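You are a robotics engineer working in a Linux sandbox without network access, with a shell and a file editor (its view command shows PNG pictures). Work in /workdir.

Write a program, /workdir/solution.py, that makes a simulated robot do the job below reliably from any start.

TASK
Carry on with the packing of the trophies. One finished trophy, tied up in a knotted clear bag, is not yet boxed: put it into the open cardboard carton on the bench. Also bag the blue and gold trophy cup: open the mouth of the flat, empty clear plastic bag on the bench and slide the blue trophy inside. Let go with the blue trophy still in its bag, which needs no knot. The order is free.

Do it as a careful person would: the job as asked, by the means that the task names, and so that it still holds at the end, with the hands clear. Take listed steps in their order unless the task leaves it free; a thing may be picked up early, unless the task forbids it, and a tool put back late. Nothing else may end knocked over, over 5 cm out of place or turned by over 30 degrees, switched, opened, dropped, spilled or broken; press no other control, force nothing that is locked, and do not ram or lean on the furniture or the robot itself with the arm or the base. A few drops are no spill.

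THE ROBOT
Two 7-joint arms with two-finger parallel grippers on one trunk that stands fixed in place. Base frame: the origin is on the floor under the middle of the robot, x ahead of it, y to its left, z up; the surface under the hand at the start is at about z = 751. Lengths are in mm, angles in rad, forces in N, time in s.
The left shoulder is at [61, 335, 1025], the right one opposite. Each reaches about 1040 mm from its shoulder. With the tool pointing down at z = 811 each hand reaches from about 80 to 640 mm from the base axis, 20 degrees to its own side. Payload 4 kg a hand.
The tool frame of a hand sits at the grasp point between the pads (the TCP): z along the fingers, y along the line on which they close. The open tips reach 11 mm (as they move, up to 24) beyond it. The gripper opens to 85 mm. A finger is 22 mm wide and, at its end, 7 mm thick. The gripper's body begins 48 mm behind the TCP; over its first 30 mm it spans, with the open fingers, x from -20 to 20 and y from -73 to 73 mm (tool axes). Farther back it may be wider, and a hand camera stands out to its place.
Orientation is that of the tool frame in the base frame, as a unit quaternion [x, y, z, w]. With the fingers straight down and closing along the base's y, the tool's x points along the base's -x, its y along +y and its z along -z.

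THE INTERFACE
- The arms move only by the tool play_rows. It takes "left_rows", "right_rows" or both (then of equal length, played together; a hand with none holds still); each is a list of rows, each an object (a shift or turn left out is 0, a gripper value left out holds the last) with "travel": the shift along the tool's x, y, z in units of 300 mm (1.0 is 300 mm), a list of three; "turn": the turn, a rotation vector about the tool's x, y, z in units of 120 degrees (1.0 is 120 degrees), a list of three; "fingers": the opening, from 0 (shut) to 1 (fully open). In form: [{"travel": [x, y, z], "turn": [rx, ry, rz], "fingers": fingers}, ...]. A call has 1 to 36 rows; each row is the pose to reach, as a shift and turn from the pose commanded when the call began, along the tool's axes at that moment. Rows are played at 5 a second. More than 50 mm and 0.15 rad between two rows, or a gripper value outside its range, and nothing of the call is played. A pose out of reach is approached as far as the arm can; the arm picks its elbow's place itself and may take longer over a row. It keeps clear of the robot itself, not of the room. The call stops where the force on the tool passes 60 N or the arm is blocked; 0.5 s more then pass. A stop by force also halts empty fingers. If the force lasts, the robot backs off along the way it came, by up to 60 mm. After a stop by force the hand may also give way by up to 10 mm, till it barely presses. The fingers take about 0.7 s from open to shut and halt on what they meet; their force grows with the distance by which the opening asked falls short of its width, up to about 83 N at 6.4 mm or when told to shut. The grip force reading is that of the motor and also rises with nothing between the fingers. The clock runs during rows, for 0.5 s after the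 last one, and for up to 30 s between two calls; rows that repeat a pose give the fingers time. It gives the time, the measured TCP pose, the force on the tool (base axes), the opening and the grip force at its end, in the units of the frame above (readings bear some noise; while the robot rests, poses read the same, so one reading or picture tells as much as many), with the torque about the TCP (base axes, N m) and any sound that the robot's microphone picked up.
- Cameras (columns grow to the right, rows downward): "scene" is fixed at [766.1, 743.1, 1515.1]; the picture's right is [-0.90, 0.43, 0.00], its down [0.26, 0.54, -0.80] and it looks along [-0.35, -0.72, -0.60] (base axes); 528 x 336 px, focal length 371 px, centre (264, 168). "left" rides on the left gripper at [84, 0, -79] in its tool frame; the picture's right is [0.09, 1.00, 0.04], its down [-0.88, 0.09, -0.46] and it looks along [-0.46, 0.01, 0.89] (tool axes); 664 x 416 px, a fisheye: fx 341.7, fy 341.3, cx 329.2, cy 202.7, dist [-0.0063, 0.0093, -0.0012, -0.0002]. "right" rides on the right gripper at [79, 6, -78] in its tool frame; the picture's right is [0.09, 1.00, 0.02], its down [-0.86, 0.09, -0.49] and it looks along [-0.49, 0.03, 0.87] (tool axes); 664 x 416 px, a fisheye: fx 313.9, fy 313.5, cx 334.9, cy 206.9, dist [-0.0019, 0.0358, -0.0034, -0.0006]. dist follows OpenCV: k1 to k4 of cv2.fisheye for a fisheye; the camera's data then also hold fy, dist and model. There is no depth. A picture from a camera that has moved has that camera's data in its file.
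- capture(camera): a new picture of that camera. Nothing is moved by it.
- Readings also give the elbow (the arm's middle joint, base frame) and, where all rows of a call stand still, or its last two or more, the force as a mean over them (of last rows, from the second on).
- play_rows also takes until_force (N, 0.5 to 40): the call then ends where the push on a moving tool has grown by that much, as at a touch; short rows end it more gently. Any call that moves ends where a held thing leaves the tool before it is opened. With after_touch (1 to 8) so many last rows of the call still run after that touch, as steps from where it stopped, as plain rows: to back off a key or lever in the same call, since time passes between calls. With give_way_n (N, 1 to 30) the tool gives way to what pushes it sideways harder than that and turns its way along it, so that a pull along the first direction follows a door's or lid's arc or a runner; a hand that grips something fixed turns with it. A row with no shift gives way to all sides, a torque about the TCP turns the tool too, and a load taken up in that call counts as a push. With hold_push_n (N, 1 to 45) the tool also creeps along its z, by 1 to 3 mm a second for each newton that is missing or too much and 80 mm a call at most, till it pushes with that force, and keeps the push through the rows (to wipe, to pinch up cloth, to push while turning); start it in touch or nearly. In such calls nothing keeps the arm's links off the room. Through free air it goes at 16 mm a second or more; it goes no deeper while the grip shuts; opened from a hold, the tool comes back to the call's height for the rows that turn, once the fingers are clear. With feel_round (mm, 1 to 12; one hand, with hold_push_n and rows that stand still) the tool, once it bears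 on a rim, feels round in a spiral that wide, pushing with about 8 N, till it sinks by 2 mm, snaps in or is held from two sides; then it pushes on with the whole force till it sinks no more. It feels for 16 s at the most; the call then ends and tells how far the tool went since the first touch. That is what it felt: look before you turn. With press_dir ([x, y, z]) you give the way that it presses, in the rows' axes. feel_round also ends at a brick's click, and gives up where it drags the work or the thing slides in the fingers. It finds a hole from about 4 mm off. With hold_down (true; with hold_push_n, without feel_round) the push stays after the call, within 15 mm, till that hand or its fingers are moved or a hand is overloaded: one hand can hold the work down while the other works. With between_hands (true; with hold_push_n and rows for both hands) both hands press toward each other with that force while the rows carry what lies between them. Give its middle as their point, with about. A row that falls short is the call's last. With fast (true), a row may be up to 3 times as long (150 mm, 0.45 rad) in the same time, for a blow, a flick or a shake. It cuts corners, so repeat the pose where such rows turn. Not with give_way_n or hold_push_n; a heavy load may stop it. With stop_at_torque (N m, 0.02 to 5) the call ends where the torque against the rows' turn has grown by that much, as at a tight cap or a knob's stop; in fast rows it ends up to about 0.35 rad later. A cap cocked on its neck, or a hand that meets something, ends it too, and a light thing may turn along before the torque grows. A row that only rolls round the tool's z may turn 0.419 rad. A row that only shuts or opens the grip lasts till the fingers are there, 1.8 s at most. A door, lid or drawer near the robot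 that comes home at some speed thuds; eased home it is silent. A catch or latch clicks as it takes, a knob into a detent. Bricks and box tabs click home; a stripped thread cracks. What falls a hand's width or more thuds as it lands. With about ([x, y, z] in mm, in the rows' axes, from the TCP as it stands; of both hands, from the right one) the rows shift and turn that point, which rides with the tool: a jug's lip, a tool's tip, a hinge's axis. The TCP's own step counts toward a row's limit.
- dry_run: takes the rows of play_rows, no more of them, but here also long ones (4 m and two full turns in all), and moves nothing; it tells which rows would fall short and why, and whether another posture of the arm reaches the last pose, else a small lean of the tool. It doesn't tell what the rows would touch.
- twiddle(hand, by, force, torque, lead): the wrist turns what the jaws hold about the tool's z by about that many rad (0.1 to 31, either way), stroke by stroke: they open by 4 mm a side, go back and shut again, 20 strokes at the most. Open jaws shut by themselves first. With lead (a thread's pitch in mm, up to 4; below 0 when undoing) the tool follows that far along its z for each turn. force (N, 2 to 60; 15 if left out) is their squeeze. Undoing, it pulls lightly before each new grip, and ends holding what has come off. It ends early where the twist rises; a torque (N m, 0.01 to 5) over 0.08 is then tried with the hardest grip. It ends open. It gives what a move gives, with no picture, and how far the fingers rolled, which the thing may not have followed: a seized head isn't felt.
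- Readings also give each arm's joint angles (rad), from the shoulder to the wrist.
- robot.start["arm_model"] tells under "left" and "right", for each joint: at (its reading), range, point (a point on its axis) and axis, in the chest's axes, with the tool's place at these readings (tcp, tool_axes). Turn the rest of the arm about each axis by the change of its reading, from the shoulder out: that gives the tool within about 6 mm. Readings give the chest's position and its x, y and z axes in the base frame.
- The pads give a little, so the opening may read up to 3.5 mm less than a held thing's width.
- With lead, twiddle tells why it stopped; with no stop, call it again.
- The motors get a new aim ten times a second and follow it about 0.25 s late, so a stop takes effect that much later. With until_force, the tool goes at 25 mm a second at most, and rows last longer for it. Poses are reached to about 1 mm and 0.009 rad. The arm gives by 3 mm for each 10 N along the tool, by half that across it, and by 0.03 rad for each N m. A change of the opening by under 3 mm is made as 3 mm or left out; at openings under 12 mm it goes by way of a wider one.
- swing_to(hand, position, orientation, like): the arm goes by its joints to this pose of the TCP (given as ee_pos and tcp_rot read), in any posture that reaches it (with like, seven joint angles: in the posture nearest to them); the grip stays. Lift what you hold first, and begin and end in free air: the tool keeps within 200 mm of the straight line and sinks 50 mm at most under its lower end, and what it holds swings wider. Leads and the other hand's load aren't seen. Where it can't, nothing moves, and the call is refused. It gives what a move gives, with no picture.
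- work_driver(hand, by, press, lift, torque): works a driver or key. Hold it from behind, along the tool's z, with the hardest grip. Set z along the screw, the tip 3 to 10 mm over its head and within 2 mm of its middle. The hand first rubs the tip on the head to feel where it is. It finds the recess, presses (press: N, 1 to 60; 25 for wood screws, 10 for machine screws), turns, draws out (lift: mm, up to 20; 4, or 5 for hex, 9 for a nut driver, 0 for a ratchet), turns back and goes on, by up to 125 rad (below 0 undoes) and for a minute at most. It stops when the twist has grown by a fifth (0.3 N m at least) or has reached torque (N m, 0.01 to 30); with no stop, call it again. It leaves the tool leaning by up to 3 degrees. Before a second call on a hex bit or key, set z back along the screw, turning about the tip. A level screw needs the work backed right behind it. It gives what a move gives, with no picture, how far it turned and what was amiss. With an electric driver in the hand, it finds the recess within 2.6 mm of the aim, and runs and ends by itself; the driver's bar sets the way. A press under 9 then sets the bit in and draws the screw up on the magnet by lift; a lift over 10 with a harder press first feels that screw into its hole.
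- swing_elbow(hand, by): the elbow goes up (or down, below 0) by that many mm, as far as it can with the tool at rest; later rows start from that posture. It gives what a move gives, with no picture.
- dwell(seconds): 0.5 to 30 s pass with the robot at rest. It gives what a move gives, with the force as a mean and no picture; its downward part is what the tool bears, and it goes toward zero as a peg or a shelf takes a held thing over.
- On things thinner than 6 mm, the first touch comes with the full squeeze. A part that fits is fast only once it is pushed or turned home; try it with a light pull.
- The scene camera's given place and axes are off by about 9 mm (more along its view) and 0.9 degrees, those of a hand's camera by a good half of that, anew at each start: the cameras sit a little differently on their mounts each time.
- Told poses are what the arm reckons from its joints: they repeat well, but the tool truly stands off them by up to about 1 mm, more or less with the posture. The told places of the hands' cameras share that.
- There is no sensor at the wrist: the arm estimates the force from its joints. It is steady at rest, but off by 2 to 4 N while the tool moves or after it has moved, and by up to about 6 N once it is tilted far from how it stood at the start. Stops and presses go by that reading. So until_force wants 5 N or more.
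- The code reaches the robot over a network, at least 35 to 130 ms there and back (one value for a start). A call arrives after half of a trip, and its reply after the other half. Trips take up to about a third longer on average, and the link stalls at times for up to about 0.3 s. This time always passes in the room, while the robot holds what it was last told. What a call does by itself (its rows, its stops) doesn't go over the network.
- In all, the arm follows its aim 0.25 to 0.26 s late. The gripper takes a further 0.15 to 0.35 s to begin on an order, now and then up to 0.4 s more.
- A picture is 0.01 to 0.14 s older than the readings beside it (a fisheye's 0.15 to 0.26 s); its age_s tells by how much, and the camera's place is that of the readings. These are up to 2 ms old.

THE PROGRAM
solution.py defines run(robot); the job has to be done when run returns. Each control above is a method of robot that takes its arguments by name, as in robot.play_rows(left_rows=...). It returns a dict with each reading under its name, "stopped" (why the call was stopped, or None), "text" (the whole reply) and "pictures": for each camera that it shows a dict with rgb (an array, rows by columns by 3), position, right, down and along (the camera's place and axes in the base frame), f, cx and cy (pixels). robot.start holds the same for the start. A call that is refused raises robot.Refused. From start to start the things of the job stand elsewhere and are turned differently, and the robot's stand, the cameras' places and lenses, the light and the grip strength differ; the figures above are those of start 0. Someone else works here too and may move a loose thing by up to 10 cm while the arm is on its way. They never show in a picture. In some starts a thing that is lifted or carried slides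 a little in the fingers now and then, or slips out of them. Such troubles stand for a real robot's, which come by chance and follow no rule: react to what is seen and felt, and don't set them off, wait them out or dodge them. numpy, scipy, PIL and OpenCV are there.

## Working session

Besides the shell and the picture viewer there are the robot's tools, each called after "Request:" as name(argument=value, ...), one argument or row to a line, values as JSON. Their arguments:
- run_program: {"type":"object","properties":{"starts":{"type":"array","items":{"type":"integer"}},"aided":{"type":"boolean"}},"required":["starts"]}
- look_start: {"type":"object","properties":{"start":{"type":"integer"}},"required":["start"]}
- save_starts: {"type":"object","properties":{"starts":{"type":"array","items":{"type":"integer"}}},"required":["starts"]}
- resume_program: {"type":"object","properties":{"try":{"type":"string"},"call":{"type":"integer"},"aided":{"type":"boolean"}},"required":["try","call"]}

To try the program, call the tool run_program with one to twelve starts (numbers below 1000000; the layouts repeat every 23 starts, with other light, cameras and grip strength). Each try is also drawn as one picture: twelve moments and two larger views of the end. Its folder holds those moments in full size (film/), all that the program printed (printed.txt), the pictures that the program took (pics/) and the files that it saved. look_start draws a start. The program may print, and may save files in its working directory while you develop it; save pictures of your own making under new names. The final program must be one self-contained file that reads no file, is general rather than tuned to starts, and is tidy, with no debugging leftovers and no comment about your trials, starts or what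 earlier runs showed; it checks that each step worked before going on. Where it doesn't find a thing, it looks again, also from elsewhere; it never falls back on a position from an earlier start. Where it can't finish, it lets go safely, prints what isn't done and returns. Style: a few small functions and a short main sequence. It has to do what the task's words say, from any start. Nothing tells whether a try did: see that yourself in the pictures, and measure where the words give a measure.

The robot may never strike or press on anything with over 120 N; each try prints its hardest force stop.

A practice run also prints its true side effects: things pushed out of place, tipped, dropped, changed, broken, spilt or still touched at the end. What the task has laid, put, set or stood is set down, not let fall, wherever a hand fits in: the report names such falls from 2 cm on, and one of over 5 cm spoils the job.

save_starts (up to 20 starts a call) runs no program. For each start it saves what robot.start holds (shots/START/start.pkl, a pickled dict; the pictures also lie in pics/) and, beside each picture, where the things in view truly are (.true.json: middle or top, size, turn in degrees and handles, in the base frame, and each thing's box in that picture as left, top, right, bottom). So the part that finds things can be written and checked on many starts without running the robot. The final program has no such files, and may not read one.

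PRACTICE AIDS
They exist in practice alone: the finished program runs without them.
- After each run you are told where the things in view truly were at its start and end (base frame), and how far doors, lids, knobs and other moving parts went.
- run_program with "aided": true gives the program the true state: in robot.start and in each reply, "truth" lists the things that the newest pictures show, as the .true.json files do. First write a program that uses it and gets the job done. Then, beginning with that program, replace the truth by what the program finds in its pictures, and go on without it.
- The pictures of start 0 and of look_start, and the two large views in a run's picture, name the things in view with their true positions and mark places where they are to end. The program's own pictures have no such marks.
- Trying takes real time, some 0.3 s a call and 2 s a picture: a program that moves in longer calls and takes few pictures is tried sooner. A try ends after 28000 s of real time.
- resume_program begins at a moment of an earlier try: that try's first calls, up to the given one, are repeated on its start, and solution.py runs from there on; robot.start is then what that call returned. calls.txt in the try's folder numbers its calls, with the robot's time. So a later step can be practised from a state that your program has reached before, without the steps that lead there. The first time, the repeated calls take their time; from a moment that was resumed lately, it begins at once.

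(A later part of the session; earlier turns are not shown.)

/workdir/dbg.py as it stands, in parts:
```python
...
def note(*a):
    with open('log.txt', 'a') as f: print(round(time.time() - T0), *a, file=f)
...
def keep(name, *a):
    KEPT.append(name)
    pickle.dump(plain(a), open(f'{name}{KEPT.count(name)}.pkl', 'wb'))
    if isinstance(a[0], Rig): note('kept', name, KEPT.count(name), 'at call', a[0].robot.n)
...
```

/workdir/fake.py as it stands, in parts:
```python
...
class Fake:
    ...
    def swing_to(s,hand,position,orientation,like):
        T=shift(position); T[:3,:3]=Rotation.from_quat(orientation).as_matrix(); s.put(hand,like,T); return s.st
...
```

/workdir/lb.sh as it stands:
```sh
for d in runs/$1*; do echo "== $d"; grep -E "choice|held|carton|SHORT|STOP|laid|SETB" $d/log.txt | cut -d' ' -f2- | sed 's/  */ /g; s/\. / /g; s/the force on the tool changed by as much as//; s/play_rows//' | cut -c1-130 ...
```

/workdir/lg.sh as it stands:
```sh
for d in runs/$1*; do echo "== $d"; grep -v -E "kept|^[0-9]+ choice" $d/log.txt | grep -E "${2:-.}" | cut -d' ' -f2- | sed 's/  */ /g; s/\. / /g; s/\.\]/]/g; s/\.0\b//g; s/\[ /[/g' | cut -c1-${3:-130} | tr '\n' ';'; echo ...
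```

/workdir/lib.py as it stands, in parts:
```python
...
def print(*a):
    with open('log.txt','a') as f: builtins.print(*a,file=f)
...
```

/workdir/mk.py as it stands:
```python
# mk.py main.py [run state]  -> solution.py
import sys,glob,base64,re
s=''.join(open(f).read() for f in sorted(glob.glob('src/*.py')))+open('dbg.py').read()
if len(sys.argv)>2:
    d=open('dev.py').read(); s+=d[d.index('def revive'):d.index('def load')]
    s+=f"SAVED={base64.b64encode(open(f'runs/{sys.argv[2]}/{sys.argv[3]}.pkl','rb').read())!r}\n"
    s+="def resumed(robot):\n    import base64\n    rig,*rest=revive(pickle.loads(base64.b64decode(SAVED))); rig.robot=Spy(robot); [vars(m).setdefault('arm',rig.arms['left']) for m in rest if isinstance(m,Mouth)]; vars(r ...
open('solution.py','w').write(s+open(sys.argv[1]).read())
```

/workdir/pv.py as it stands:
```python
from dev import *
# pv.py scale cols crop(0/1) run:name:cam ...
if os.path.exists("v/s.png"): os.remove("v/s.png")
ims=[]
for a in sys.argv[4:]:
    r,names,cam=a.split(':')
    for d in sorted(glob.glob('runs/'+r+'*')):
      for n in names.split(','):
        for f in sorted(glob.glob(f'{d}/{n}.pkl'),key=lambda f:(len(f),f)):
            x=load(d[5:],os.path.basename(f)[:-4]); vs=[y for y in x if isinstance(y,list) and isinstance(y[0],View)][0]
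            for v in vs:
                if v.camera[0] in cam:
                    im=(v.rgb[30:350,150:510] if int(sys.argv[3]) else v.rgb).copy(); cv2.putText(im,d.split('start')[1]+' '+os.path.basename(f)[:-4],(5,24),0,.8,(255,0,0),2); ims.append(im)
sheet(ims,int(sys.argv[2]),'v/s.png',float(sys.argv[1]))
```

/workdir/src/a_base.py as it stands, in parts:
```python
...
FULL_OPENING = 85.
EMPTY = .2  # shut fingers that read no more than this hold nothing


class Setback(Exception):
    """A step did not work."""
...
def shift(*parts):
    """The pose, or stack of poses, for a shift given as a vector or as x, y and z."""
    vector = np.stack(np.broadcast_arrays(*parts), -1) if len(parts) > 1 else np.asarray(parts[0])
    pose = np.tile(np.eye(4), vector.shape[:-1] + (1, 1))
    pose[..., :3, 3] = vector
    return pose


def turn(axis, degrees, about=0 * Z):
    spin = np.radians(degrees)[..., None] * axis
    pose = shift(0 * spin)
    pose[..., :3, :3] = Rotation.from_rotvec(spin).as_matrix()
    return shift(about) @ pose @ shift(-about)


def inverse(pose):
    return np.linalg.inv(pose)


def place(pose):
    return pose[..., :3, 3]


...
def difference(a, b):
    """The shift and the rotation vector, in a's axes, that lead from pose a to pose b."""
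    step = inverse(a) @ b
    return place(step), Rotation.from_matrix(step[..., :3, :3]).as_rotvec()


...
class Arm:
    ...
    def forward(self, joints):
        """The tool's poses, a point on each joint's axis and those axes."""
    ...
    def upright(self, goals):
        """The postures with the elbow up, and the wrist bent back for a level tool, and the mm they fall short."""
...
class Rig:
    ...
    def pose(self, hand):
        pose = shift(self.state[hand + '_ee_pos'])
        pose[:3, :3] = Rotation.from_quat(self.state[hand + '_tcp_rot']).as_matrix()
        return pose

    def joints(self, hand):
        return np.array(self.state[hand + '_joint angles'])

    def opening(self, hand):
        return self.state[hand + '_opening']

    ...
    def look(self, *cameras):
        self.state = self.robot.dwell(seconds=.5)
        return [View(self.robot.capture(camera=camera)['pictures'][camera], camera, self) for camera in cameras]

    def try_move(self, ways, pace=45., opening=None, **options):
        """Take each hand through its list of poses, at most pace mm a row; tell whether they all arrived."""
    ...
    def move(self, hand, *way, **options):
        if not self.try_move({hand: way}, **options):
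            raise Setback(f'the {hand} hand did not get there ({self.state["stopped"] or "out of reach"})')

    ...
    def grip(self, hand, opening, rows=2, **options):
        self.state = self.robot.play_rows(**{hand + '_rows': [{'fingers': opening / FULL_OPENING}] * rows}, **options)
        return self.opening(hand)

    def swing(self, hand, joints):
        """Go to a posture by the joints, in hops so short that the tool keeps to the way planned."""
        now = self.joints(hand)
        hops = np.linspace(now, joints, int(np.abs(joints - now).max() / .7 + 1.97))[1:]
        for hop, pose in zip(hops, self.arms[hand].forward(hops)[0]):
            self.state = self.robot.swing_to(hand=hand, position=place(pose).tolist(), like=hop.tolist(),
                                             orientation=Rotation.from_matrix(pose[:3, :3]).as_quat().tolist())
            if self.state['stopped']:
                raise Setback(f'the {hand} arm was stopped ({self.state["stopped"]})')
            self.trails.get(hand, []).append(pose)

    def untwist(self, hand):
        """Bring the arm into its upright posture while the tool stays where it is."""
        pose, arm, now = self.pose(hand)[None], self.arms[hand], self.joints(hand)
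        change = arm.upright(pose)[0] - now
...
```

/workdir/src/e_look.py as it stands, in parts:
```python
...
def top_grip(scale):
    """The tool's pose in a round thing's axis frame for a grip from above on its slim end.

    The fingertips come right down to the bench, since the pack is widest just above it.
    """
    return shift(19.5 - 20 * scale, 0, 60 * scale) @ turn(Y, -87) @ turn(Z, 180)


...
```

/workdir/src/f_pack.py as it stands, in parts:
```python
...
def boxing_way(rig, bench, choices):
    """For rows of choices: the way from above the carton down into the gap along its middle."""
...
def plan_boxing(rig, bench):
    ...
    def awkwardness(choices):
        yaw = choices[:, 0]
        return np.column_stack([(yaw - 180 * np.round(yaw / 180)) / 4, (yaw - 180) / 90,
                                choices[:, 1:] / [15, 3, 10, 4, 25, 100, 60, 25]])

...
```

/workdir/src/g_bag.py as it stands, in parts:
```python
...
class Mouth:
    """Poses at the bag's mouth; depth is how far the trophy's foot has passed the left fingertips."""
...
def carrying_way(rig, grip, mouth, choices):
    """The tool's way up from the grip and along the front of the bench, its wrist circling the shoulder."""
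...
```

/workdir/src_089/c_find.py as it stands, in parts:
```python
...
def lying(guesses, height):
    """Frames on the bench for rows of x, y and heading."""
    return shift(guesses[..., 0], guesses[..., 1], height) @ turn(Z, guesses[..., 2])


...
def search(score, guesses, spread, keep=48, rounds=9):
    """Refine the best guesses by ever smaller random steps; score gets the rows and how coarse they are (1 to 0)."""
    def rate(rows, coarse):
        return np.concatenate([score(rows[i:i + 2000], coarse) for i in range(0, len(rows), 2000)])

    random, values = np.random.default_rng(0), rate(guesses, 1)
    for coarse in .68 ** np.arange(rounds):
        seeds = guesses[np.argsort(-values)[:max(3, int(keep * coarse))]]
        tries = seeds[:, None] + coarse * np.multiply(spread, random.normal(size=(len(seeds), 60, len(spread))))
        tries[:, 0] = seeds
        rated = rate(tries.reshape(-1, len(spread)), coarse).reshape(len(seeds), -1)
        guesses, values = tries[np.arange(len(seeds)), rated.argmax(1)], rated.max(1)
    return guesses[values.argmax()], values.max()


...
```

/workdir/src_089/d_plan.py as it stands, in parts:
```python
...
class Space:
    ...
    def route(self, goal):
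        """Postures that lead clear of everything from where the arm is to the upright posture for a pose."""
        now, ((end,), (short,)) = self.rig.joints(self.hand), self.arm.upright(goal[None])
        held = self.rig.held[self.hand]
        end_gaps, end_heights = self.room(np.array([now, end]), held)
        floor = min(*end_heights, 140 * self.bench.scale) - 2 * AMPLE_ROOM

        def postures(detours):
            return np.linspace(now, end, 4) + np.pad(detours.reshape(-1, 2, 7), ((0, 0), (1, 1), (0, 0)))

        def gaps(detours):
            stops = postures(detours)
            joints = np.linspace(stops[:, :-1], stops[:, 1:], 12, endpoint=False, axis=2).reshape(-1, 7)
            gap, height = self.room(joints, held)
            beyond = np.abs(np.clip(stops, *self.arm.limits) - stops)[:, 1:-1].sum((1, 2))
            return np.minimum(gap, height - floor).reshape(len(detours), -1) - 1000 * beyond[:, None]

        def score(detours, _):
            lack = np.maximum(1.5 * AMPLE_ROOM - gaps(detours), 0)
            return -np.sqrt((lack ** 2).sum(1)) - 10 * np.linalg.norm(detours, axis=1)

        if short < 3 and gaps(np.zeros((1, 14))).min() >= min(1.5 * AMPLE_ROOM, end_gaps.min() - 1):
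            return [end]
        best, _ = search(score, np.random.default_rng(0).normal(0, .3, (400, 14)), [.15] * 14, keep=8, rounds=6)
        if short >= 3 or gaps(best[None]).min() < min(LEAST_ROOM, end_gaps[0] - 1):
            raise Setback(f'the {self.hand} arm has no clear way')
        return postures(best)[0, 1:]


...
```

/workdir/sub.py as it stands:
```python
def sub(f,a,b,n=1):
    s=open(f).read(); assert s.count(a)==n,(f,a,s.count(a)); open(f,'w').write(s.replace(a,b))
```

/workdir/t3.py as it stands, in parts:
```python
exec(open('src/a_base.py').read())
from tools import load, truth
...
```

Request:
run_program(
  starts=[125,136,116,121,129,130,127,133],
)

```text
start 125: the program ran to its end; ended at 352 s after 154 calls; force stops 0; side effects: none; picture: runs/089_start125/film.png
truly, at the start (base frame, mm): knotted trophy pack middle [389.0, 395.0, 892.0], turned 25.0 degrees; packing carton middle [850.0, -436.0, 946.0], turned 43.0 degrees; trophy cup middle [427.0, -174.0, 902.0], turned 73.0 degrees; clear plastic bag middle [732.0, 134.0, 868.0]; packing carton rear flap middle [737.0, -314.0, 1112.0], turned to 96.0 degrees (shut 0.0, open 110.0)
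truly, at the end (base frame, mm): knotted trophy pack middle [844.0, -454.0, 904.0], turned -48.0 degrees; packing carton middle [850.0, -436.0, 946.0], turned 43.0 degrees; trophy cup middle [742.0, 134.0, 902.0], turned -9.0 degrees; clear plastic bag middle [727.0, 126.0, 899.0]; trophy cup middle [609.0, 451.0, 902.0], turned -97.0 degrees; trophy cup middle [905.0, 341.0, 911.0], turned 163.0 degrees
truly, parts that move: packing carton rear flap turns from 0 (shut) to 110 (open) degrees: 96 at the start, 96 to 96 on the way, 96 at the end; packing carton left flap turns from 0 (shut) to 125 (open) degrees: 125.1 at the start, 125.1 to 125.2 on the way, 125.2 at the end; packing carton right flap turns from 0 (shut) to 110 (open) degrees: 104 at the start, 104 to 104.1 on the way, 104.1 at the end; packing carton near flap turns from 0 (shut) to 140 (open) degrees: 140.1 at the start, 140.1 to 140.2 on the way, 140.2 at the end

start 136: the program ran to its end; ended at 368 s after 160 calls; force stops 0; side effects: none; picture: runs/089_start136/film.png
truly, at the start (base frame, mm): knotted trophy pack middle [363.0, 353.0, 892.0], turned 25.0 degrees; packing carton middle [797.0, -477.0, 946.0], turned 110.0 degrees; trophy cup middle [433.0, -229.0, 902.0], turned 110.0 degrees; clear plastic bag middle [708.0, 76.0, 868.0]; packing carton right flap middle [735.0, -304.0, 1107.0], turned to 104.0 degrees (shut 0.0, open 110.0)
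truly, at the end (base frame, mm): knotted trophy pack middle [794.0, -474.0, 900.0], turned -154.0 degrees; packing carton middle [797.0, -477.0, 946.0], turned 110.0 degrees; trophy cup middle [715.0, 78.0, 902.0], turned 10.0 degrees; clear plastic bag middle [700.0, 70.0, 898.0]; trophy cup middle [590.0, 396.0, 902.0], turned -98.0 degrees; packing carton right flap middle [735.0, -304.0, 1107.0], turned to 104.1 degrees (shut 0.0, open 110.0); trophy cup middle [885.0, 279.0, 911.0], turned -160.0 degrees
truly, parts that move: packing carton right flap turns from 0 (shut) to 110 (open) degrees: 104 at the start, 104 to 104.1 on the way, 104.1 at the end; packing carton rear flap turns from 0 (shut) to 110 (open) degrees: 96 at the start, 96 to 96 on the way, 96 at the end; packing carton left flap turns from 0 (shut) to 125 (open) degrees: 125.1 at the start, 125.1 to 125.2 on the way, 125.2 at the end; packing carton near flap turns from 0 (shut) to 140 (open) degrees: 140.2 at the start, 140.2 to 140.4 on the way, 140.4 at the end

start 116: the program ran to its end; ended at 363 s after 159 calls; force stops 0; side effects: none; picture: runs/089_start116/film.png
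truly, at the start (base frame, mm): knotted trophy pack middle [388.0, 383.0, 891.0], turned 27.0 degrees; packing carton middle [770.0, -505.0, 945.0], turned -13.0 degrees; trophy cup middle [409.0, -205.0, 901.0], turned 71.0 degrees; clear plastic bag middle [725.0, 93.0, 867.0]; packing carton left flap middle [566.0, -457.0, 1093.0], turned to 125.0 degrees (shut 0.0, open 125.0)
truly, at the end (base frame, mm): packing carton middle [770.0, -505.0, 945.0], turned -13.0 degrees; trophy cup middle [734.0, 96.0, 901.0], turned -8.0 degrees; clear plastic bag middle [718.0, 92.0, 898.0]; trophy cup middle [614.0, 414.0, 901.0], turned -99.0 degrees; trophy cup middle [906.0, 293.0, 910.0], turned 161.0 degrees
truly, parts that move: packing carton left flap turns from 0 (shut) to 125 (open) degrees: 125 at the start, 125 to 125.1 on the way, 125.1 at the end; packing carton rear flap turns from 0 (shut) to 110 (open) degrees: 96 at the start, 96 to 96 on the way, 96 at the end; packing carton near flap turns from 0 (shut) to 140 (open) degrees: 140 at the start, 140 to 140.1 on the way, 140.1 at the end; packing carton right flap turns from 0 (shut) to 110 (open) degrees: 104 at the start, 104 to 104 on the way, 104 at the end

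start 121: the program ran to its end; ended at 348 s after 154 calls; force stops 0; side effects: none; picture: runs/089_start121/film.png
truly, at the start (base frame, mm): knotted trophy pack middle [405.0, 392.0, 855.0], turned 2.0 degrees; packing carton middle [859.0, -574.0, 907.0], turned -41.0 degrees; trophy cup middle [402.0, -184.0, 864.0], turned 70.0 degrees; clear plastic bag middle [714.0, 103.0, 831.0]; packing carton left flap middle [703.0, -441.0, 1052.0], turned to 125.1 degrees (shut 0.0, open 125.0)
truly, at the end (base frame, mm): knotted trophy pack middle [867.0, -578.0, 868.0], turned -131.0 degrees; packing carton middle [859.0, -574.0, 907.0], turned -41.0 degrees; trophy cup middle [707.0, 107.0, 864.0], turned -2.0 degrees; clear plastic bag middle [704.0, 100.0, 859.0]; trophy cup middle [610.0, 418.0, 864.0], turned -81.0 degrees; trophy cup middle [893.0, 294.0, 873.0], turned -162.0 degrees
truly, parts that move: packing carton left flap turns from 0 (shut) to 125 (open) degrees: 125.1 at the start, 125.1 to 125.2 on the way, 125.2 at the end; packing carton near flap turns from 0 (shut) to 140 (open) degrees: 140.2 at the start, 140.2 to 140.3 on the way, 140.3 at the end; packing carton rear flap turns from 0 (shut) to 110 (open) degrees: 96 at the start, 96 to 96 on the way, 96 at the end; packing carton right flap turns from 0 (shut) to 110 (open) degrees: 104 at the start, 104 to 104.1 on the way, 104.1 at the end

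start 129: the program ran to its end; ended at 636 s after 257 calls; force stops 0; side effects: none; picture: runs/089_start129/film.png
truly, at the start (base frame, mm): knotted trophy pack middle [327.0, 365.0, 881.0], turned 9.0 degrees; packing carton middle [903.0, -524.0, 934.0], turned -78.0 degrees; trophy cup middle [364.0, -211.0, 890.0], turned 73.0 degrees; clear plastic bag middle [664.0, 95.0, 857.0]
truly, at the end (base frame, mm): knotted trophy pack middle [281.0, 248.0, 881.0], turned -2.0 degrees; packing carton middle [903.0, -524.0, 934.0], turned -78.0 degrees; trophy cup middle [676.0, 94.0, 891.0], turned -7.0 degrees; clear plastic bag middle [659.0, 85.0, 889.0]; trophy cup middle [543.0, 408.0, 890.0], turned -78.0 degrees; trophy cup middle [835.0, 300.0, 899.0], turned 163.0 degrees
truly, parts that move: packing carton near flap turns from 0 (shut) to 140 (open) degrees: 140.3 at the start, 140.3 to 140.3 on the way, 140.3 at the end; packing carton left flap turns from 0 (shut) to 125 (open) degrees: 125.1 at the start, 125.1 to 125.1 on the way, 125.1 at the end; packing carton right flap turns from 0 (shut) to 110 (open) degrees: 104 at the start, 104 to 104 on the way, 104 at the end
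Setback: it found no way there; nothing moved
Setback: it found no way there; nothing moved
Setback: it found no way there; nothing moved
Not done: the pack is not boxed

start 130: the program ran to its end; ended at 296 s after 137 calls; force stops 0; side effects: none; picture: runs/089_start130/film.png
truly, at the start (base frame, mm): knotted trophy pack middle [388.0, 283.0, 873.0], turned 16.0 degrees; packing carton middle [817.0, -635.0, 927.0], turned 9.0 degrees; trophy cup middle [365.0, -287.0, 883.0], turned 66.0 degrees; clear plastic bag middle [702.0, -18.0, 849.0]
truly, at the end (base frame, mm): packing carton middle [817.0, -635.0, 927.0], turned 9.0 degrees; trophy cup middle [681.0, -25.0, 883.0], turned -19.0 degrees; clear plastic bag middle [669.0, -33.0, 880.0]; trophy cup middle [620.0, 309.0, 883.0], turned -85.0 degrees; trophy cup middle [898.0, 166.0, 892.0], turned 156.0 degrees
truly, parts that move: packing carton left flap turns from 0 (shut) to 125 (open) degrees: 125 at the start, 125 to 125.1 on the way, 125.1 at the end; packing carton rear flap turns from 0 (shut) to 110 (open) degrees: 96 at the start, 96 to 96 on the way, 96 at the end; packing carton near flap turns from 0 (shut) to 140 (open) degrees: 140 at the start, 140 to 140.1 on the way, 140.1 at the end; packing carton right flap turns from 0 (shut) to 110 (open) degrees: 104 at the start, 104 to 104 on the way, 104 at the end

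start 127: the program ran to its end; ended at 284 s after 122 calls; force stops 0; side effects: none; picture: runs/089_start127/film.png
truly, at the start (base frame, mm): knotted trophy pack middle [323.0, 335.0, 764.0], turned 17.0 degrees; packing carton middle [789.0, -457.0, 810.0], turned 5.0 degrees; trophy cup middle [395.0, -156.0, 772.0], turned 97.0 degrees; clear plastic bag middle [638.0, 126.0, 743.0]; packing carton left flap middle [609.0, -472.0, 937.0], turned to 125.1 degrees (shut 0.0, open 125.0); trophy cup middle [515.0, 390.0, 772.0], turned -74.0 degrees; packing carton rear flap middle [778.0, -314.0, 953.0], turned to 96.0 degrees (shut 0.0, open 110.0)
truly, at the end (base frame, mm): packing carton middle [789.0, -457.0, 810.0], turned 5.0 degrees; trophy cup middle [652.0, 126.0, 772.0], turned -4.0 degrees; clear plastic bag middle [640.0, 113.0, 769.0]; trophy cup middle [515.0, 390.0, 772.0], turned -74.0 degrees; trophy cup middle [774.0, 312.0, 780.0], turned -155.0 degrees; weighing tray middle [901.0, 109.0, 760.0], turned 6.0 degrees; shallow crate middle [765.0, 427.0, 791.0], turned 6.0 degrees; trophy cup middle [768.0, 427.0, 779.0], turned -3.0 degrees; trophy lid middle [889.0, 324.0, 784.0], turned -155.0 degrees
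truly, parts that move: packing carton left flap turns from 0 (shut) to 125 (open) degrees: 125.1 at the start, 125.1 to 125.2 on the way, 125.2 at the end; packing carton rear flap turns from 0 (shut) to 110 (open) degrees: 96 at the start, 96 to 96 on the way, 96 at the end; packing carton near flap turns from 0 (shut) to 140 (open) degrees: 140.2 at the start, 140.2 to 140.4 on the way, 140.4 at the end; packing carton right flap turns from 0 (shut) to 110 (open) degrees: 104 at the start, 104 to 104.1 on the way, 104.1 at the end; stapler arm turns from 0 (shut) to 9 (open) degrees: -0 at the start, -0 to -0 on the way, -0 at the end

start 133: the program ran to its end; ended at 269 s after 120 calls; force stops 0; side effects: none; picture: runs/089_start133/film.png
truly, at the start (base frame, mm): knotted trophy pack middle [396.0, 220.0, 764.0], turned 1.0 degrees; packing carton middle [626.0, -323.0, 811.0], turned -8.0 degrees; trophy cup middle [400.0, -290.0, 773.0], turned 85.0 degrees; clear plastic bag middle [664.0, -54.0, 743.0]; packing carton left flap middle [444.0, -296.0, 941.0], turned to 125.1 degrees (shut 0.0, open 125.0); packing carton rear flap middle [647.0, -178.0, 957.0], turned to 96.0 degrees (shut 0.0, open 110.0); packing carton near flap middle [598.0, -513.0, 932.0], turned to 140.1 degrees (shut 0.0, open 140.0); trophy lid middle [501.0, -368.0, 783.0], turned 4.0 degrees; trophy lid middle [519.0, -242.0, 783.0], turned 0.0 degrees; bagged trophy middle [614.0, -385.0, 777.0]; bagged trophy middle [633.0, -259.0, 777.0]; packing carton right flap middle [784.0, -346.0, 951.0], turned to 104.0 degrees (shut 0.0, open 110.0); trophy cup middle [617.0, -385.0, 779.0], turned 4.0 degrees; trophy cup middle [635.0, -259.0,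 779.0], turned 0.0 degrees; trophy cup middle [594.0, 234.0, 773.0], turned -86.0 degrees
truly, at the end (base frame, mm): packing carton middle [626.0, -323.0, 811.0], turned -8.0 degrees; trophy cup middle [673.0, -59.0, 773.0], turned -8.0 degrees; clear plastic bag middle [668.0, -61.0, 769.0]; packing carton rear flap middle [647.0, -178.0, 957.0], turned to 96.0 degrees (shut 0.0, open 110.0); packing carton left flap middle [444.0, -296.0, 941.0], turned to 125.1 degrees (shut 0.0, open 125.0); trophy cup middle [594.0, 234.0, 773.0], turned -86.0 degrees; trophy cup middle [837.0, 106.0, 781.0], turned 156.0 degrees; packing carton right flap middle [784.0, -346.0, 951.0], turned to 104.1 degrees (shut 0.0, open 110.0); weighing tray middle [923.0, -124.0, 760.0], turned -5.0 degrees; shallow crate middle [851.0, 221.0, 793.0], turned -5.0 degrees; trophy cup middle [853.0, 221.0, 780.0], turned -15.0 degrees; trophy base middle [868.0, -295.0, 763.0], turned -123.0 degrees
truly, parts that move: packing carton left flap turns from 0 (shut) to 125 (open) degrees: 125.1 at the start, 125.1 to 125.1 on the way, 125.1 at the end; packing carton rear flap turns from 0 (shut) to 110 (open) degrees: 96 at the start, 96 to 96 on the way, 96 at the end; packing carton near flap turns from 0 (shut) to 140 (open) degrees: 140.1 at the start, 140.1 to 140.2 on the way, 140.2 at the end; packing carton right flap turns from 0 (shut) to 110 (open) degrees: 104 at the start, 104 to 104.1 on the way, 104.1 at the end
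```

```bash
cd /workdir && bash lg.sh 089 "SETB|False|bare|glints|laid|SHORT|pinch|grip failed" 60; grep -n -i -E "refus|no way" runs/089_start129/calls.txt | cut -c1-300 | head; bash lb.sh 089_start129 | cut -c1-700; python pv.py .45 5 0 089:boxed1:r 089:end1:l
```

```text
== runs/089_start116
laid 25 [-0.9 -1.6 3.2] 55.7;laid 51 [-0.1 0.3 1.7] 58.3;glints 0.149;pinch 40 [26 -4] (1.5, 6) 1.5 39.8;bare 0;end bare 0.004;
== runs/089_start121
laid 26 [-0.8 0.3 -0.1] 57.3;laid 45 [1.7 1.2 4.4] 54.1;glints 0.144;pinch 39 [26 -6] (1.6, 17.1) 1.6 17;bare 0;end bare 0.008;
== runs/089_start125
laid 26 [0.6 -0.1 0.6] 60.8;laid 45 [1.3 -0.7 -0.1] 61.6;glints 0.152;pinch 40 [25 -4] (1.1, 1.9) 0.8 28.1;bare 0;end bare 0.018;
== runs/089_start127
laid 44 [0 -1.6 -0.6] 50.3;glints 0.192;pinch 34 [21 -5] (1.5, 0.4) 0.7 95.8;bare 0.002;end bare 0.003;
== runs/089_start129
SETBACK it found no way there; nothing moved 96.5;laid 25 [-0.6 0 2.5] 57.6;SETBACK it found no way there; nothing moved 321.9;SETBACK it found no way there; nothing moved 454.9;pinch 39 [25 -5] (0.8, 61.6) 0.8 61.5;bare 0;end bare 0.04;
== runs/089_start130
laid 68 [1.3 0.3 -1 ] 56.8;glints 0.14;pinch 39 [26 -5] (0, 0.1) 0 55;pinch 43 [39 -3] (1.5, 68.6) 1.5 68.5;bare 0;end bare 0.002;
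== runs/089_start133
laid 54 [1.7 -0.6 -0.2] 47.3;glints 0.131;SHORT call 73 2 {'left': (3, [0.7, 0.94, 0.04, 1.24, -0.04, ;pinch 35 [22 -4] (1.5, 47.8) 1.5 48.1;bare 0;end bare 0;
== runs/089_start136
laid 26 [-0.9 -0.9 3.1] 54.8;laid 49 [0.6 -0.1 0.5] 55.7;glints 0.169;pinch 40 [26 -4] (1.1, 9.5) 0.9 42.7;bare 0;end bare 0.014;
== runs/089_start129
carton 0.43 [ 903.5 -526 854.2] 1.121;choice [180 -31 -0 -1 10 -6 9 6 34.] [27 30 30 30 30 30 30 25 16 16 16 16.];held 58.8 57.9;SETBACK it found no way there; nothing moved 96.5;choice [0 0.] [30 30 30 30 30 30 30 30 30 30 30 30 30 30 30 30 30 30 30 30.];held 58.4 57.6;laid 25 [-0.6 0 2.5] 57.6;choice [180 -31 -0 -1 10 -6 9 6 34.] [27 30 30 30 30 30 30 25 16 16 16 16.];held 57.6 58.4;SETBACK it found no way there; nothing moved 321.9;choice [180 -31 -0 -1 10 -6 9 6 34.] [27 30 30 30 30 30 30 25 16 16 16 16.];held 55.2 58.7;SETBACK it found no way there; nothing moved 454.9;choice [ 1 -2 -1 -0 -2 3 1 -1 -21 -9 13.] [30 30 30 30 30 30 30 30 30 30 30 30 30 30 30 30 30 30 30 30 30 30 30 30 30 3
```

View /workdir/v/s.png

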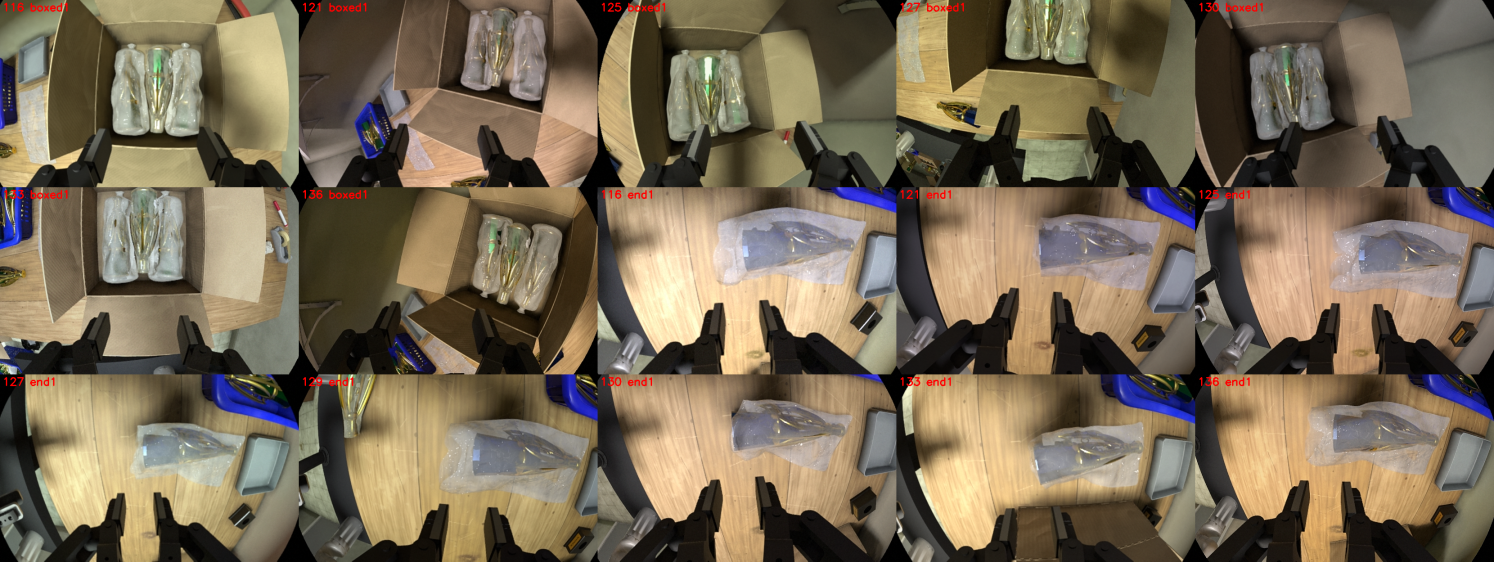

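```bash
cd /workdir && sed -n 30,46p runs/089_start129/calls.txt | cut -c1-210; sed -n 36,43p runs/084_start96/calls.txt | cut -c1-210;  bash lg.sh 089_start130 "STOP|feed" 150 | sed 's/the force on the tool changed by as much as//g'
```

```text
30 71.3 s capture
31 73.8 s play_rows
32 74.9 s dwell
33 74.9 s capture
34 79.1 s play_rows
35 81.4 s play_rows
36 84.7 s play_rows
37 85.4 s play_rows
38 90.2 s swing_to
39 93.0 s swing_to
40 96.5 s swing_to
41 119.1 s play_rows
42 140.0 s play_rows
43 140.7 s play_rows
44 143.6 s play_rows
45 145.6 s play_rows
46 147.0 s play_rows
36 94.9 s play_rows
37 99.5 s swing_to
38 102.3 s swing_to
39 104.7 s swing_to
40 107.2 s swing_to
== runs/089_start130
STOP call 50 play_rows row 5 (right hand):  [-0.1, -1.1, 0.1] [1.3, 0.3, -1];feed -65 True (1.5, [1, -1, 1]) (6.5, [0, -0, -1]);feed -15 True (1.5, [1, 0, 1]) (6.5, [1, -0, -0]);feed 35 True (1.5, [1, 0, 1]) (6.5, [-0, -0, 1]);feed 85 True (1.5, [1, -0, -1]) (6.5, [1, 1, 0]);feed 135 True (1.5, [0, -0, -0]) (6.5, [0, 0, -0]);feed 185 True (1.5, [6, -2, -6]) (6.5, [-4, 1, 7]);feed 235 True (1.5, [4, -1, -4]) (6.5, [-4, 1, 6]);STOP call 129 play_rows row 5 (right hand):  [3.1, -0.9, -3.1] [-1.6, 3, 4.1];
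```

```bash
cd /workdir && cat > e34.py <<'E'

def run(robot):
    rig,bench=resumed(robot); H='right'; bench.lying.pop('pack',None)
    rig.held[H]=inverse(top_grip(bench.scale)); rig.trails[H]=[rig.pose(H)]
    goal=boxing_way(rig,bench,np.array([180,-31,0,-1,10,-6,9,6,34.]))[0]; end=rig.arms[H].upright(goal[None])[0][0]
    print(rig.joints(H),place(rig.pose(H)),end,place(goal),rig.arms[H].limits)
    def sw(T,q):
        try: rig.state=robot.swing_to(hand=H,position=place(T).tolist(),orientation=Rotation.from_matrix(T[:3,:3]).as_quat().tolist(),**({} if q is None else dict(like=q.tolist()))); print('ok',rig.joints(H)); return True
        except robot.Refused as e: print('refused',e)
    keep('a',rig.look('scene','right'))
    t,s=difference(rig.pose(H),goal); print(robot.dry_run(right_rows=[dict(travel=(t/300).tolist(),turn=(np.degrees(s)/120).tolist())])['text'][-300:])
    if not sw(goal,end):
        for q in np.linspace(rig.joints(H),end,6)[1:]:
            T=rig.arms[H].forward(q[None])[0][0]; print(place(T).round(),end=' '); sw(T,q)
    print(rig.try_move({H:[goal]},pace=20,until_force=8),rig.joints(H))
    keep('a',rig.look('scene','right'))
E
python mk.py e34.py 089_start129 state1
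```

```text
(no output)
```

Request:
resume_program(
  try="089_start129",
  call=40,
)

```text
start 129: the program ran to its end; ended at 110 s after 15 calls; force stops 0; side effects: packed is still touched; stock cup lies mostly off the cloth; picture: runs/090_start129/film.png
truly, at the start (base frame, mm): knotted trophy pack middle [327.0, 365.0, 881.0], turned 9.0 degrees; packing carton middle [903.0, -524.0, 934.0], turned -78.0 degrees; trophy cup middle [364.0, -211.0, 890.0], turned 73.0 degrees; clear plastic bag middle [664.0, 95.0, 857.0]
truly, at the end (base frame, mm): knotted trophy pack middle [893.0, -551.0, 1314.0], turned -68.0 degrees; packing carton middle [903.0, -524.0, 934.0], turned -78.0 degrees; trophy cup middle [364.0, -211.0, 890.0], turned 73.0 degrees; clear plastic bag middle [664.0, 95.0, 857.0]; trophy base middle [968.0, -549.0, 1505.0], turned -88.0 degrees; packing carton left flap middle [859.0, -322.0, 1080.0], turned to 125.1 degrees (shut 0.0, open 125.0); packing carton rear flap middle [1064.0, -490.0, 1099.0], turned to 96.0 degrees (shut 0.0, open 110.0); packing carton near flap middle [690.0, -570.0, 1071.0], turned to 140.3 degrees (shut 0.0, open 140.0); packing carton right flap middle [941.0, -701.0, 1092.0], turned to 104.0 degrees (shut 0.0, open 110.0); bagged trophy middle [831.0, -538.0, 896.0]; trophy lid middle [803.0, -410.0, 902.0], turned -93.0 degrees; bagged trophy middle [973.0, -507.0, 895.0]; trophy lid middle [945.0, -380.0, 902.0], turned -77.0 degrees; trophy lid middle [461.0, 692.0, 872.0], turned -29.0 degrees; trophy cup middle [543.0, 408.0, 890.0], turned -78.0 degrees; trophy cup middle [832.0, -540.0, 897.0], turned -93.0 degrees
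truly, parts that move: packing carton near flap turns from 0 (shut) to 140 (open) degrees: 140.3 at the start, 140.3 to 140.3 on the way, 140.3 at the end; packing carton left flap turns from 0 (shut) to 125 (open) degrees: 125.1 at the start, 125.1 to 125.1 on the way, 125.1 at the end; packing carton rear flap turns from 0 (shut) to 110 (open) degrees: 96 at the start, 96 to 96 on the way, 96 at the end; packing carton right flap turns from 0 (shut) to 110 (open) degrees: 104 at the start, 104 to 104 on the way, 104 at the end
[ 0.75  0.29 -0.05  1.41  1.48  0.28  1.32] [ 631.1  126.5 1336.2] [-0.22  0.63 -0.    0.73  2.84 -0.71  2.22] [ 878.53 -452.24 1295.24] [[-2.97 -2.12 -2.97  0.3  -2.97 -1.96 -2.97]
 [ 2.97  2.12  2.97  2.45  2.97  1.96  2.97]]
right hand would fall short: row 1 (row 1: joint 7 at its end (1 is at the shoulder); short by 360.0 mm and 1.204 rad; another posture of the arm reaches the last pose)
refused it found no way there; nothing moved
[ 715.   75. 1383.] ok [ 0.55  0.36 -0.05  1.27  1.75  0.09  1.5 ]
[ 786.   -3. 1397.] ok [ 0.38  0.43  0.    1.14  1.96 -0.12  1.73]
[ 845. -113. 1380.] ok [ 0.18  0.49  0.01  1.    2.28 -0.32  1.87]
[ 882. -264. 1341.] ok [-0.    0.56  0.04  0.86  2.52 -0.53  2.06]
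[ 879. -452. 1295.] ok [-0.2   0.63  0.06  0.73  2.79 -0.71  2.24]
True [-0.2   0.63  0.06  0.72  2.79 -0.72  2.24]
```

```bash
cd /workdir && python - <<'E'
from sub import sub
f='src/a_base.py'
sub(f,"def swing(self, hand, joints):","def swing(self, hand, joints, stride=.7):")
sub(f,".max() / .7 + 1.97))",".max() / stride + 1.97))")
sub(f,'''            self.state = self.robot.swing_to(hand=hand, position=place(pose).tolist(), like=hop.tolist(),
                                             orientation=Rotation.from_matrix(pose[:3, :3]).as_quat().tolist())
''','''            try:
                self.state = self.robot.swing_to(hand=hand, position=place(pose).tolist(), like=hop.tolist(),
                                                 orientation=Rotation.from_matrix(pose[:3, :3]).as_quat().tolist())
            except self.robot.Refused:
                note('REFUSED swing', stride, self.joints(hand), hop)
                if stride < .2:
                    raise
                return self.swing(hand, joints, stride / 2.5)
''')
sub(f,"EMPTY = .2  # shut fingers that read no more than this hold nothing\n","EMPTY = .2  # shut fingers that read no more than this hold nothing\nRANDOM = np.random.default_rng(0)\n")
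f='src/c_find.py'
sub(f,"random, values = np.random.default_rng(0), rate(guesses, 1)","values = rate(guesses, 1)")
sub(f,"spread, random.normal(","spread, RANDOM.normal(")
sub('src/d_plan.py',"np.random.default_rng(0).normal(0, .3","RANDOM.normal(0, .3")
f='src/f_pack.py'
sub(f,'''        yaw = choices[:, 0]
        return np.column_stack([(yaw - 180 * np.round(yaw / 180)) / 4, (yaw - 180) / 90,
''','''        yaw, lean = choices[:, 0], np.degrees(np.arccos(-boxing_way(rig, bench, choices)[0][:, 2, 2]))
        return np.column_stack([(yaw - 180 * np.round(yaw / 180)) / 4, (yaw - 180) / 90, np.maximum(lean - 46, 0) / 2,
''')
E
cat > e35.py <<'E'

_survey=survey
def survey(rig):
    bench=_survey(rig); r=np.random.default_rng(int(bench.height*1000))
    def off(n): a=r.uniform(0,6.3); v=np.array([np.cos(a),np.sin(a),0])*r.uniform(70,100); note('OFFSET',n,v.round()); return shift(v)
    for n in ('pack','trophy','bag'): bench.lying[n]=off(n)@bench.lying[n]
    return bench
E
cat > e36.py <<'E'

DONE=set()
_carry=carry_over
def carry_over(rig,bench,hand,goal):
    if hand=='right' and 'p' not in DONE:
        DONE.add('p'); rig.move(hand,shift(40*Z)@rig.pose(hand),shift(15,-70,90)@rig.pose(hand)@turn(Z,-30),pace=20); rig.grip(hand,85,1); rig.grip(hand,0); raise Setback('injected pack slip')
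    _carry(rig,bench,hand,goal)
_take=take
def take(rig,bench,hand,name,*a):
    c=_take(rig,bench,hand,name,*a)
    if name=='trophy' and 't' not in DONE:
        DONE.add('t'); n=2+int(bench.height*1000)%3; rig.move(hand,*carrying_way(rig,rig.pose(hand),Mouth(rig,bench),c)[:n],pace=30); rig.grip(hand,35,6); rig.move(hand,rig.pose(hand)@shift(-25*Z)); rig.grip(hand,0); raise Setback(f'injected trophy slip {n} {rig.opening(hand)}')
    return c
E
python mk.py e35.py
```

```text
(no output)
```

Request:
run_program(
  starts=[129,25,32],
  aided=true,
)

```text
start 129: the program ran to its end; ended at 301 s after 133 calls; force stops 0; side effects: none; picture: runs/091_start129/film.png
truly, at the start (base frame, mm): knotted trophy pack middle [327.0, 365.0, 881.0], turned 9.0 degrees; packing carton middle [903.0, -524.0, 934.0], turned -78.0 degrees; trophy cup middle [364.0, -211.0, 890.0], turned 73.0 degrees; clear plastic bag middle [664.0, 95.0, 857.0]
truly, at the end (base frame, mm): knotted trophy pack middle [907.0, -550.0, 889.0], turned -160.0 degrees; packing carton middle [903.0, -532.0, 934.0], turned -79.0 degrees; trophy cup middle [673.0, 92.0, 891.0], turned -8.0 degrees; clear plastic bag middle [657.0, 76.0, 887.0]; trophy cup middle [543.0, 408.0, 890.0], turned -78.0 degrees; trophy cup middle [835.0, 300.0, 899.0], turned 163.0 degrees
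truly, parts that move: packing carton near flap turns from 0 (shut) to 140 (open) degrees: 140.3 at the start, 140.3 to 140.5 on the way, 140.5 at the end; packing carton left flap turns from 0 (shut) to 125 (open) degrees: 125.1 at the start, 125.1 to 125.3 on the way, 125.3 at the end; packing carton rear flap turns from 0 (shut) to 110 (open) degrees: 96 at the start, 96 to 96 on the way, 96 at the end; packing carton right flap turns from 0 (shut) to 110 (open) degrees: 104 at the start, 104 to 104.1 on the way, 104.1 at the end

start 25: the program ran to its end; ended at 1333 s after 579 calls; force stops 0; side effects: stock cup lies mostly off the cloth; picture: runs/091_start25/film.png
truly, at the start (base frame, mm): knotted trophy pack middle [374.0, 357.0, 882.0], turned 19.0 degrees; packing carton middle [749.0, -303.0, 936.0], turned -8.0 degrees; trophy cup middle [407.0, -204.0, 892.0], turned 72.0 degrees; clear plastic bag middle [714.0, 97.0, 858.0]; packing carton left flap middle [543.0, -273.0, 1082.0], turned to 125.1 degrees (shut 0.0, open 125.0); packing carton rear flap middle [773.0, -140.0, 1101.0], turned to 96.0 degrees (shut 0.0, open 110.0)
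truly, at the end (base frame, mm): knotted trophy pack middle [745.0, -312.0, 890.0], turned -98.0 degrees; packing carton middle [749.0, -303.0, 936.0], turned -8.0 degrees; trophy cup middle [401.0, -201.0, 892.0], turned 93.0 degrees; clear plastic bag middle [701.0, 76.0, 871.0]; packing carton left flap middle [543.0, -273.0, 1082.0], turned to 125.2 degrees (shut 0.0, open 125.0); packing carton near flap middle [717.0, -519.0, 1073.0], turned to 140.3 degrees (shut 0.0, open 140.0); trophy cup middle [597.0, 412.0, 892.0], turned -79.0 degrees
truly, parts that move: packing carton left flap turns from 0 (shut) to 125 (open) degrees: 125.1 at the start, 125.1 to 125.2 on the way, 125.2 at the end; packing carton rear flap turns from 0 (shut) to 110 (open) degrees: 96 at the start, 96 to 96 on the way, 96 at the end; packing carton near flap turns from 0 (shut) to 140 (open) degrees: 140.1 at the start, 140.1 to 140.3 on the way, 140.3 at the end; packing carton right flap turns from 0 (shut) to 110 (open) degrees: 104 at the start, 104 to 104.1 on the way, 104.1 at the end
Setback: the trophy did not slide into the bag
Setback: the trophy did not slide into the bag
Setback: the trophy did not slide into the bag
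Not done: the trophy is not bagged

start 32: the program ran to its end; ended at 353 s after 165 calls; force stops 0; side effects: none; picture: runs/091_start32/film.png
truly, at the start (base frame, mm): knotted trophy pack middle [384.0, 313.0, 773.0], turned -1.0 degrees; packing carton middle [686.0, -466.0, 820.0], turned 133.0 degrees; trophy cup middle [405.0, -194.0, 781.0], turned 108.0 degrees; clear plastic bag middle [653.0, 60.0, 751.0]; packing carton right flap middle [577.0, -349.0, 960.0], turned to 104.0 degrees (shut 0.0, open 110.0); packing carton rear flap middle [580.0, -566.0, 965.0], turned to 96.0 degrees (shut 0.0, open 110.0)
truly, at the end (base frame, mm): knotted trophy pack middle [694.0, -459.0, 781.0], turned 40.0 degrees; packing carton middle [686.0, -466.0, 820.0], turned 133.0 degrees; trophy cup middle [660.0, 58.0, 781.0], turned -6.0 degrees; clear plastic bag middle [653.0, 51.0, 778.0]; trophy cup middle [563.0, 343.0, 781.0], turned -82.0 degrees; trophy cup middle [815.0, 231.0, 789.0], turned 160.0 degrees; packing carton right flap middle [577.0, -349.0, 960.0], turned to 104.1 degrees (shut 0.0, open 110.0); weighing tray middle [916.0, 8.0, 767.0], turned -1.0 degrees; shallow crate middle [821.0, 347.0, 801.0], turned -1.0 degrees; trophy cup middle [823.0, 347.0, 789.0], turned -11.0 degrees
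truly, parts that move: packing carton right flap turns from 0 (shut) to 110 (open) degrees: 104 at the start, 104 to 104.1 on the way, 104.1 at the end; packing carton rear flap turns from 0 (shut) to 110 (open) degrees: 96 at the start, 96 to 96 on the way, 96 at the end; packing carton near flap turns from 0 (shut) to 140 (open) degrees: 140.3 at the start, 140.3 to 140.5 on the way, 140.5 at the end; packing carton left flap turns from 0 (shut) to 125 (open) degrees: 125.1 at the start, 125.1 to 125.3 on the way, 125.3 at the end
```

```bash
cd /workdir && bash lg.sh 091_start25 "OFFS|find|SETB|False|bare|hand \[|SHORT|pinch|held" 64; bash lg.sh 091_start129 "OFFS|pack|held|laid|STOP" 64; bash lb.sh 091_start129 | cut -c1-250; grep choice runs/091_start25/log.txt | tail -1 | cut -c1-70; python pv.py .68 6 1 091_start25:mouth1,mouth2,feed1,feed2,feed4,feed7:l 091_start25:held1,held4,feed1,feed2,feed4,feed7:r
```

```text
== runs/091_start25
find bag 0.75 [710 98 857];find pack 0.92 [366 353 886];find trophy 0.55 [406 -204 886];OFFSET pack [56 61 0];OFFSET trophy [-66 -58 0];OFFSET bag [-61 59 0];find pack 0.73 [6 63 54];find pack 0.97 [-0 6 -1];held 55.7 55.1;find pack 0.96 [1 5 -11];held 59.3 57.1;find bag 0.75 [59 -61 0];find bag 0.81 [2 1 0];pinch 39 [24 -6] (0.8, 13.5) 0 49.1;find bag 0.77 [-9 -26 0];find bag 0.77 [-0 -1 0];pinch 43 [37 -10] (1.5, 61.1) 1.5 60.4;find trophy 0.35 [6 60 58];find trophy 0.58 [1 0 5];held 3.6 56.3;in hand [3.8 1 7 1.1 -1.8] 0.32 foot [[-4 -4 7]];feed 235 False (1.5, [2, -3, -2]) (3.2, [-5, 2, 2]);bare 0.217;in hand [-0.4 0.2 -0.1 0.2 0.4] 0.33 foot [[1 -1 -0]];feed 235 False (1.5, [2, -0, 0]) (3.2, [-4, 1, 1]);bare 0.207;in hand [1.3 0.1 0.5 -0.3 -0.4] 0.35 foot [[-0 1 0]];feed 235 False (1.5, [1, -0, -0]) (3.2, [-4, 1, 0]);bare 0.212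;SETBACK the trophy did not slide into the bag 526.9;find trophy 0.57 [405 -205 886];find bag 0.42 [14 -37 0];find bag 0.44 [-11 41 0];pinch 39 [7 -0] (0, 47.5) 0 47.5;find bag 0.41 [-2 -40 0];find bag 0.45 [97 5 0];pinch 43 [-6 23] (1.5, 60.4) 1.1 60.9;find trophy 0.58 [-0 3 -4];held 4.8 57.9;in hand [4.9 0.8 -0.5 0.8 -1 ] 0.29 foot [[1 -3 -0]];SHORT call 326 5 {'left': (6, [0.46, 0.96, 0.07, 0.53, -0.06, 1.;feed -15 False (1.1, [-0, -1, 1]) (4.8, [-0, 3, -1]);bare 0.206;in hand [1.5 0.3 -0.2 0.2 -0.4] 0.36 foot [[-0 -0 -0]];SHORT call 338 4 {'left': (6, [0.44, 0.98, -0.04, 0.52, 0.04, 1.;bare 0.248;feed 235 False (1.1, [-0, -2, 2]) (3.6, [1, 2, -2]);bare 0.193;SHORT call 365 7 {'left': (22, [0.44, 0.97, -0.03, 0.53, 0.02, 1;bare 0.197;in hand [-0.3 0.1 2.4 -0 -1.7] 0.34 foot [[-8 0 2]];SHORT call 386 4 {'left': (6, [0.43, 0.96, -0.05, 0.54, 0.04, 1.;bare 0.229;SETBACK the trophy did not slide into the bag 932.5;find trophy 0.54 [404 -202 886];find bag 0.47 [-112 8 0];find bag 0.56 [101 1 0];pinch 39 [24 26] (1.5, 4.8) 1.5 60.9;find trophy 0.65 [-0 2 -2];held 6.5 60.5;in hand [5.3 1.6 -0.1 0.1 -0.3] 0.24 foot [[4 1 -0]];bare 0.253;in hand [0.5 0.6 0.7 -1.6 1.3] 0.29 foot [[6 8 0]];bare 0.219;in hand [-1 0.8 0.4 -0.4 0.7] 0.33 foot [[2 2 0]];bare 0.212;SETBACK the trophy did not slide into the bag 1300.4;
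== runs/091_start129
find pack 0.9 [322 363 883];OFFSET pack [-79 -60 0];OFFSET trophy [-90 -12 0];OFFSET bag [-34 -75 0];find pack 0.69 [-4 -78 -41];find pack 0.95 [1 -7 5];close pack 0.81 8;held 54 58.9;STOP call 53 play_rows row 5 (right hand): the force on the tool;laid 75 [0.9 -0.4 0.1] 45.6;held 5.6 60;STOP call 125 play_rows row 5 (right hand): the force on the too;
== runs/091_start129
carton 0.42 [ 904.1 -525.7 854.3] 1.122;choice [178 -31 1 -1 11 -9 97 2 15.] [30 30 30 30 30 30 30 20 16 16 16 16.];held 54.0 58.9;carton again 0.31 [ 1 -0 0.];STOP call 53  row 5 (right hand):  [-0.4, -0.7, -0.5] [0.9, -0.4, 0.1];laid 75 [ 0.9 -0.4 
3812 choice [ 1.  1. -0.  5.  1. -1. -0.  1. -3. -6.  2.] [30. 30. 30.
```

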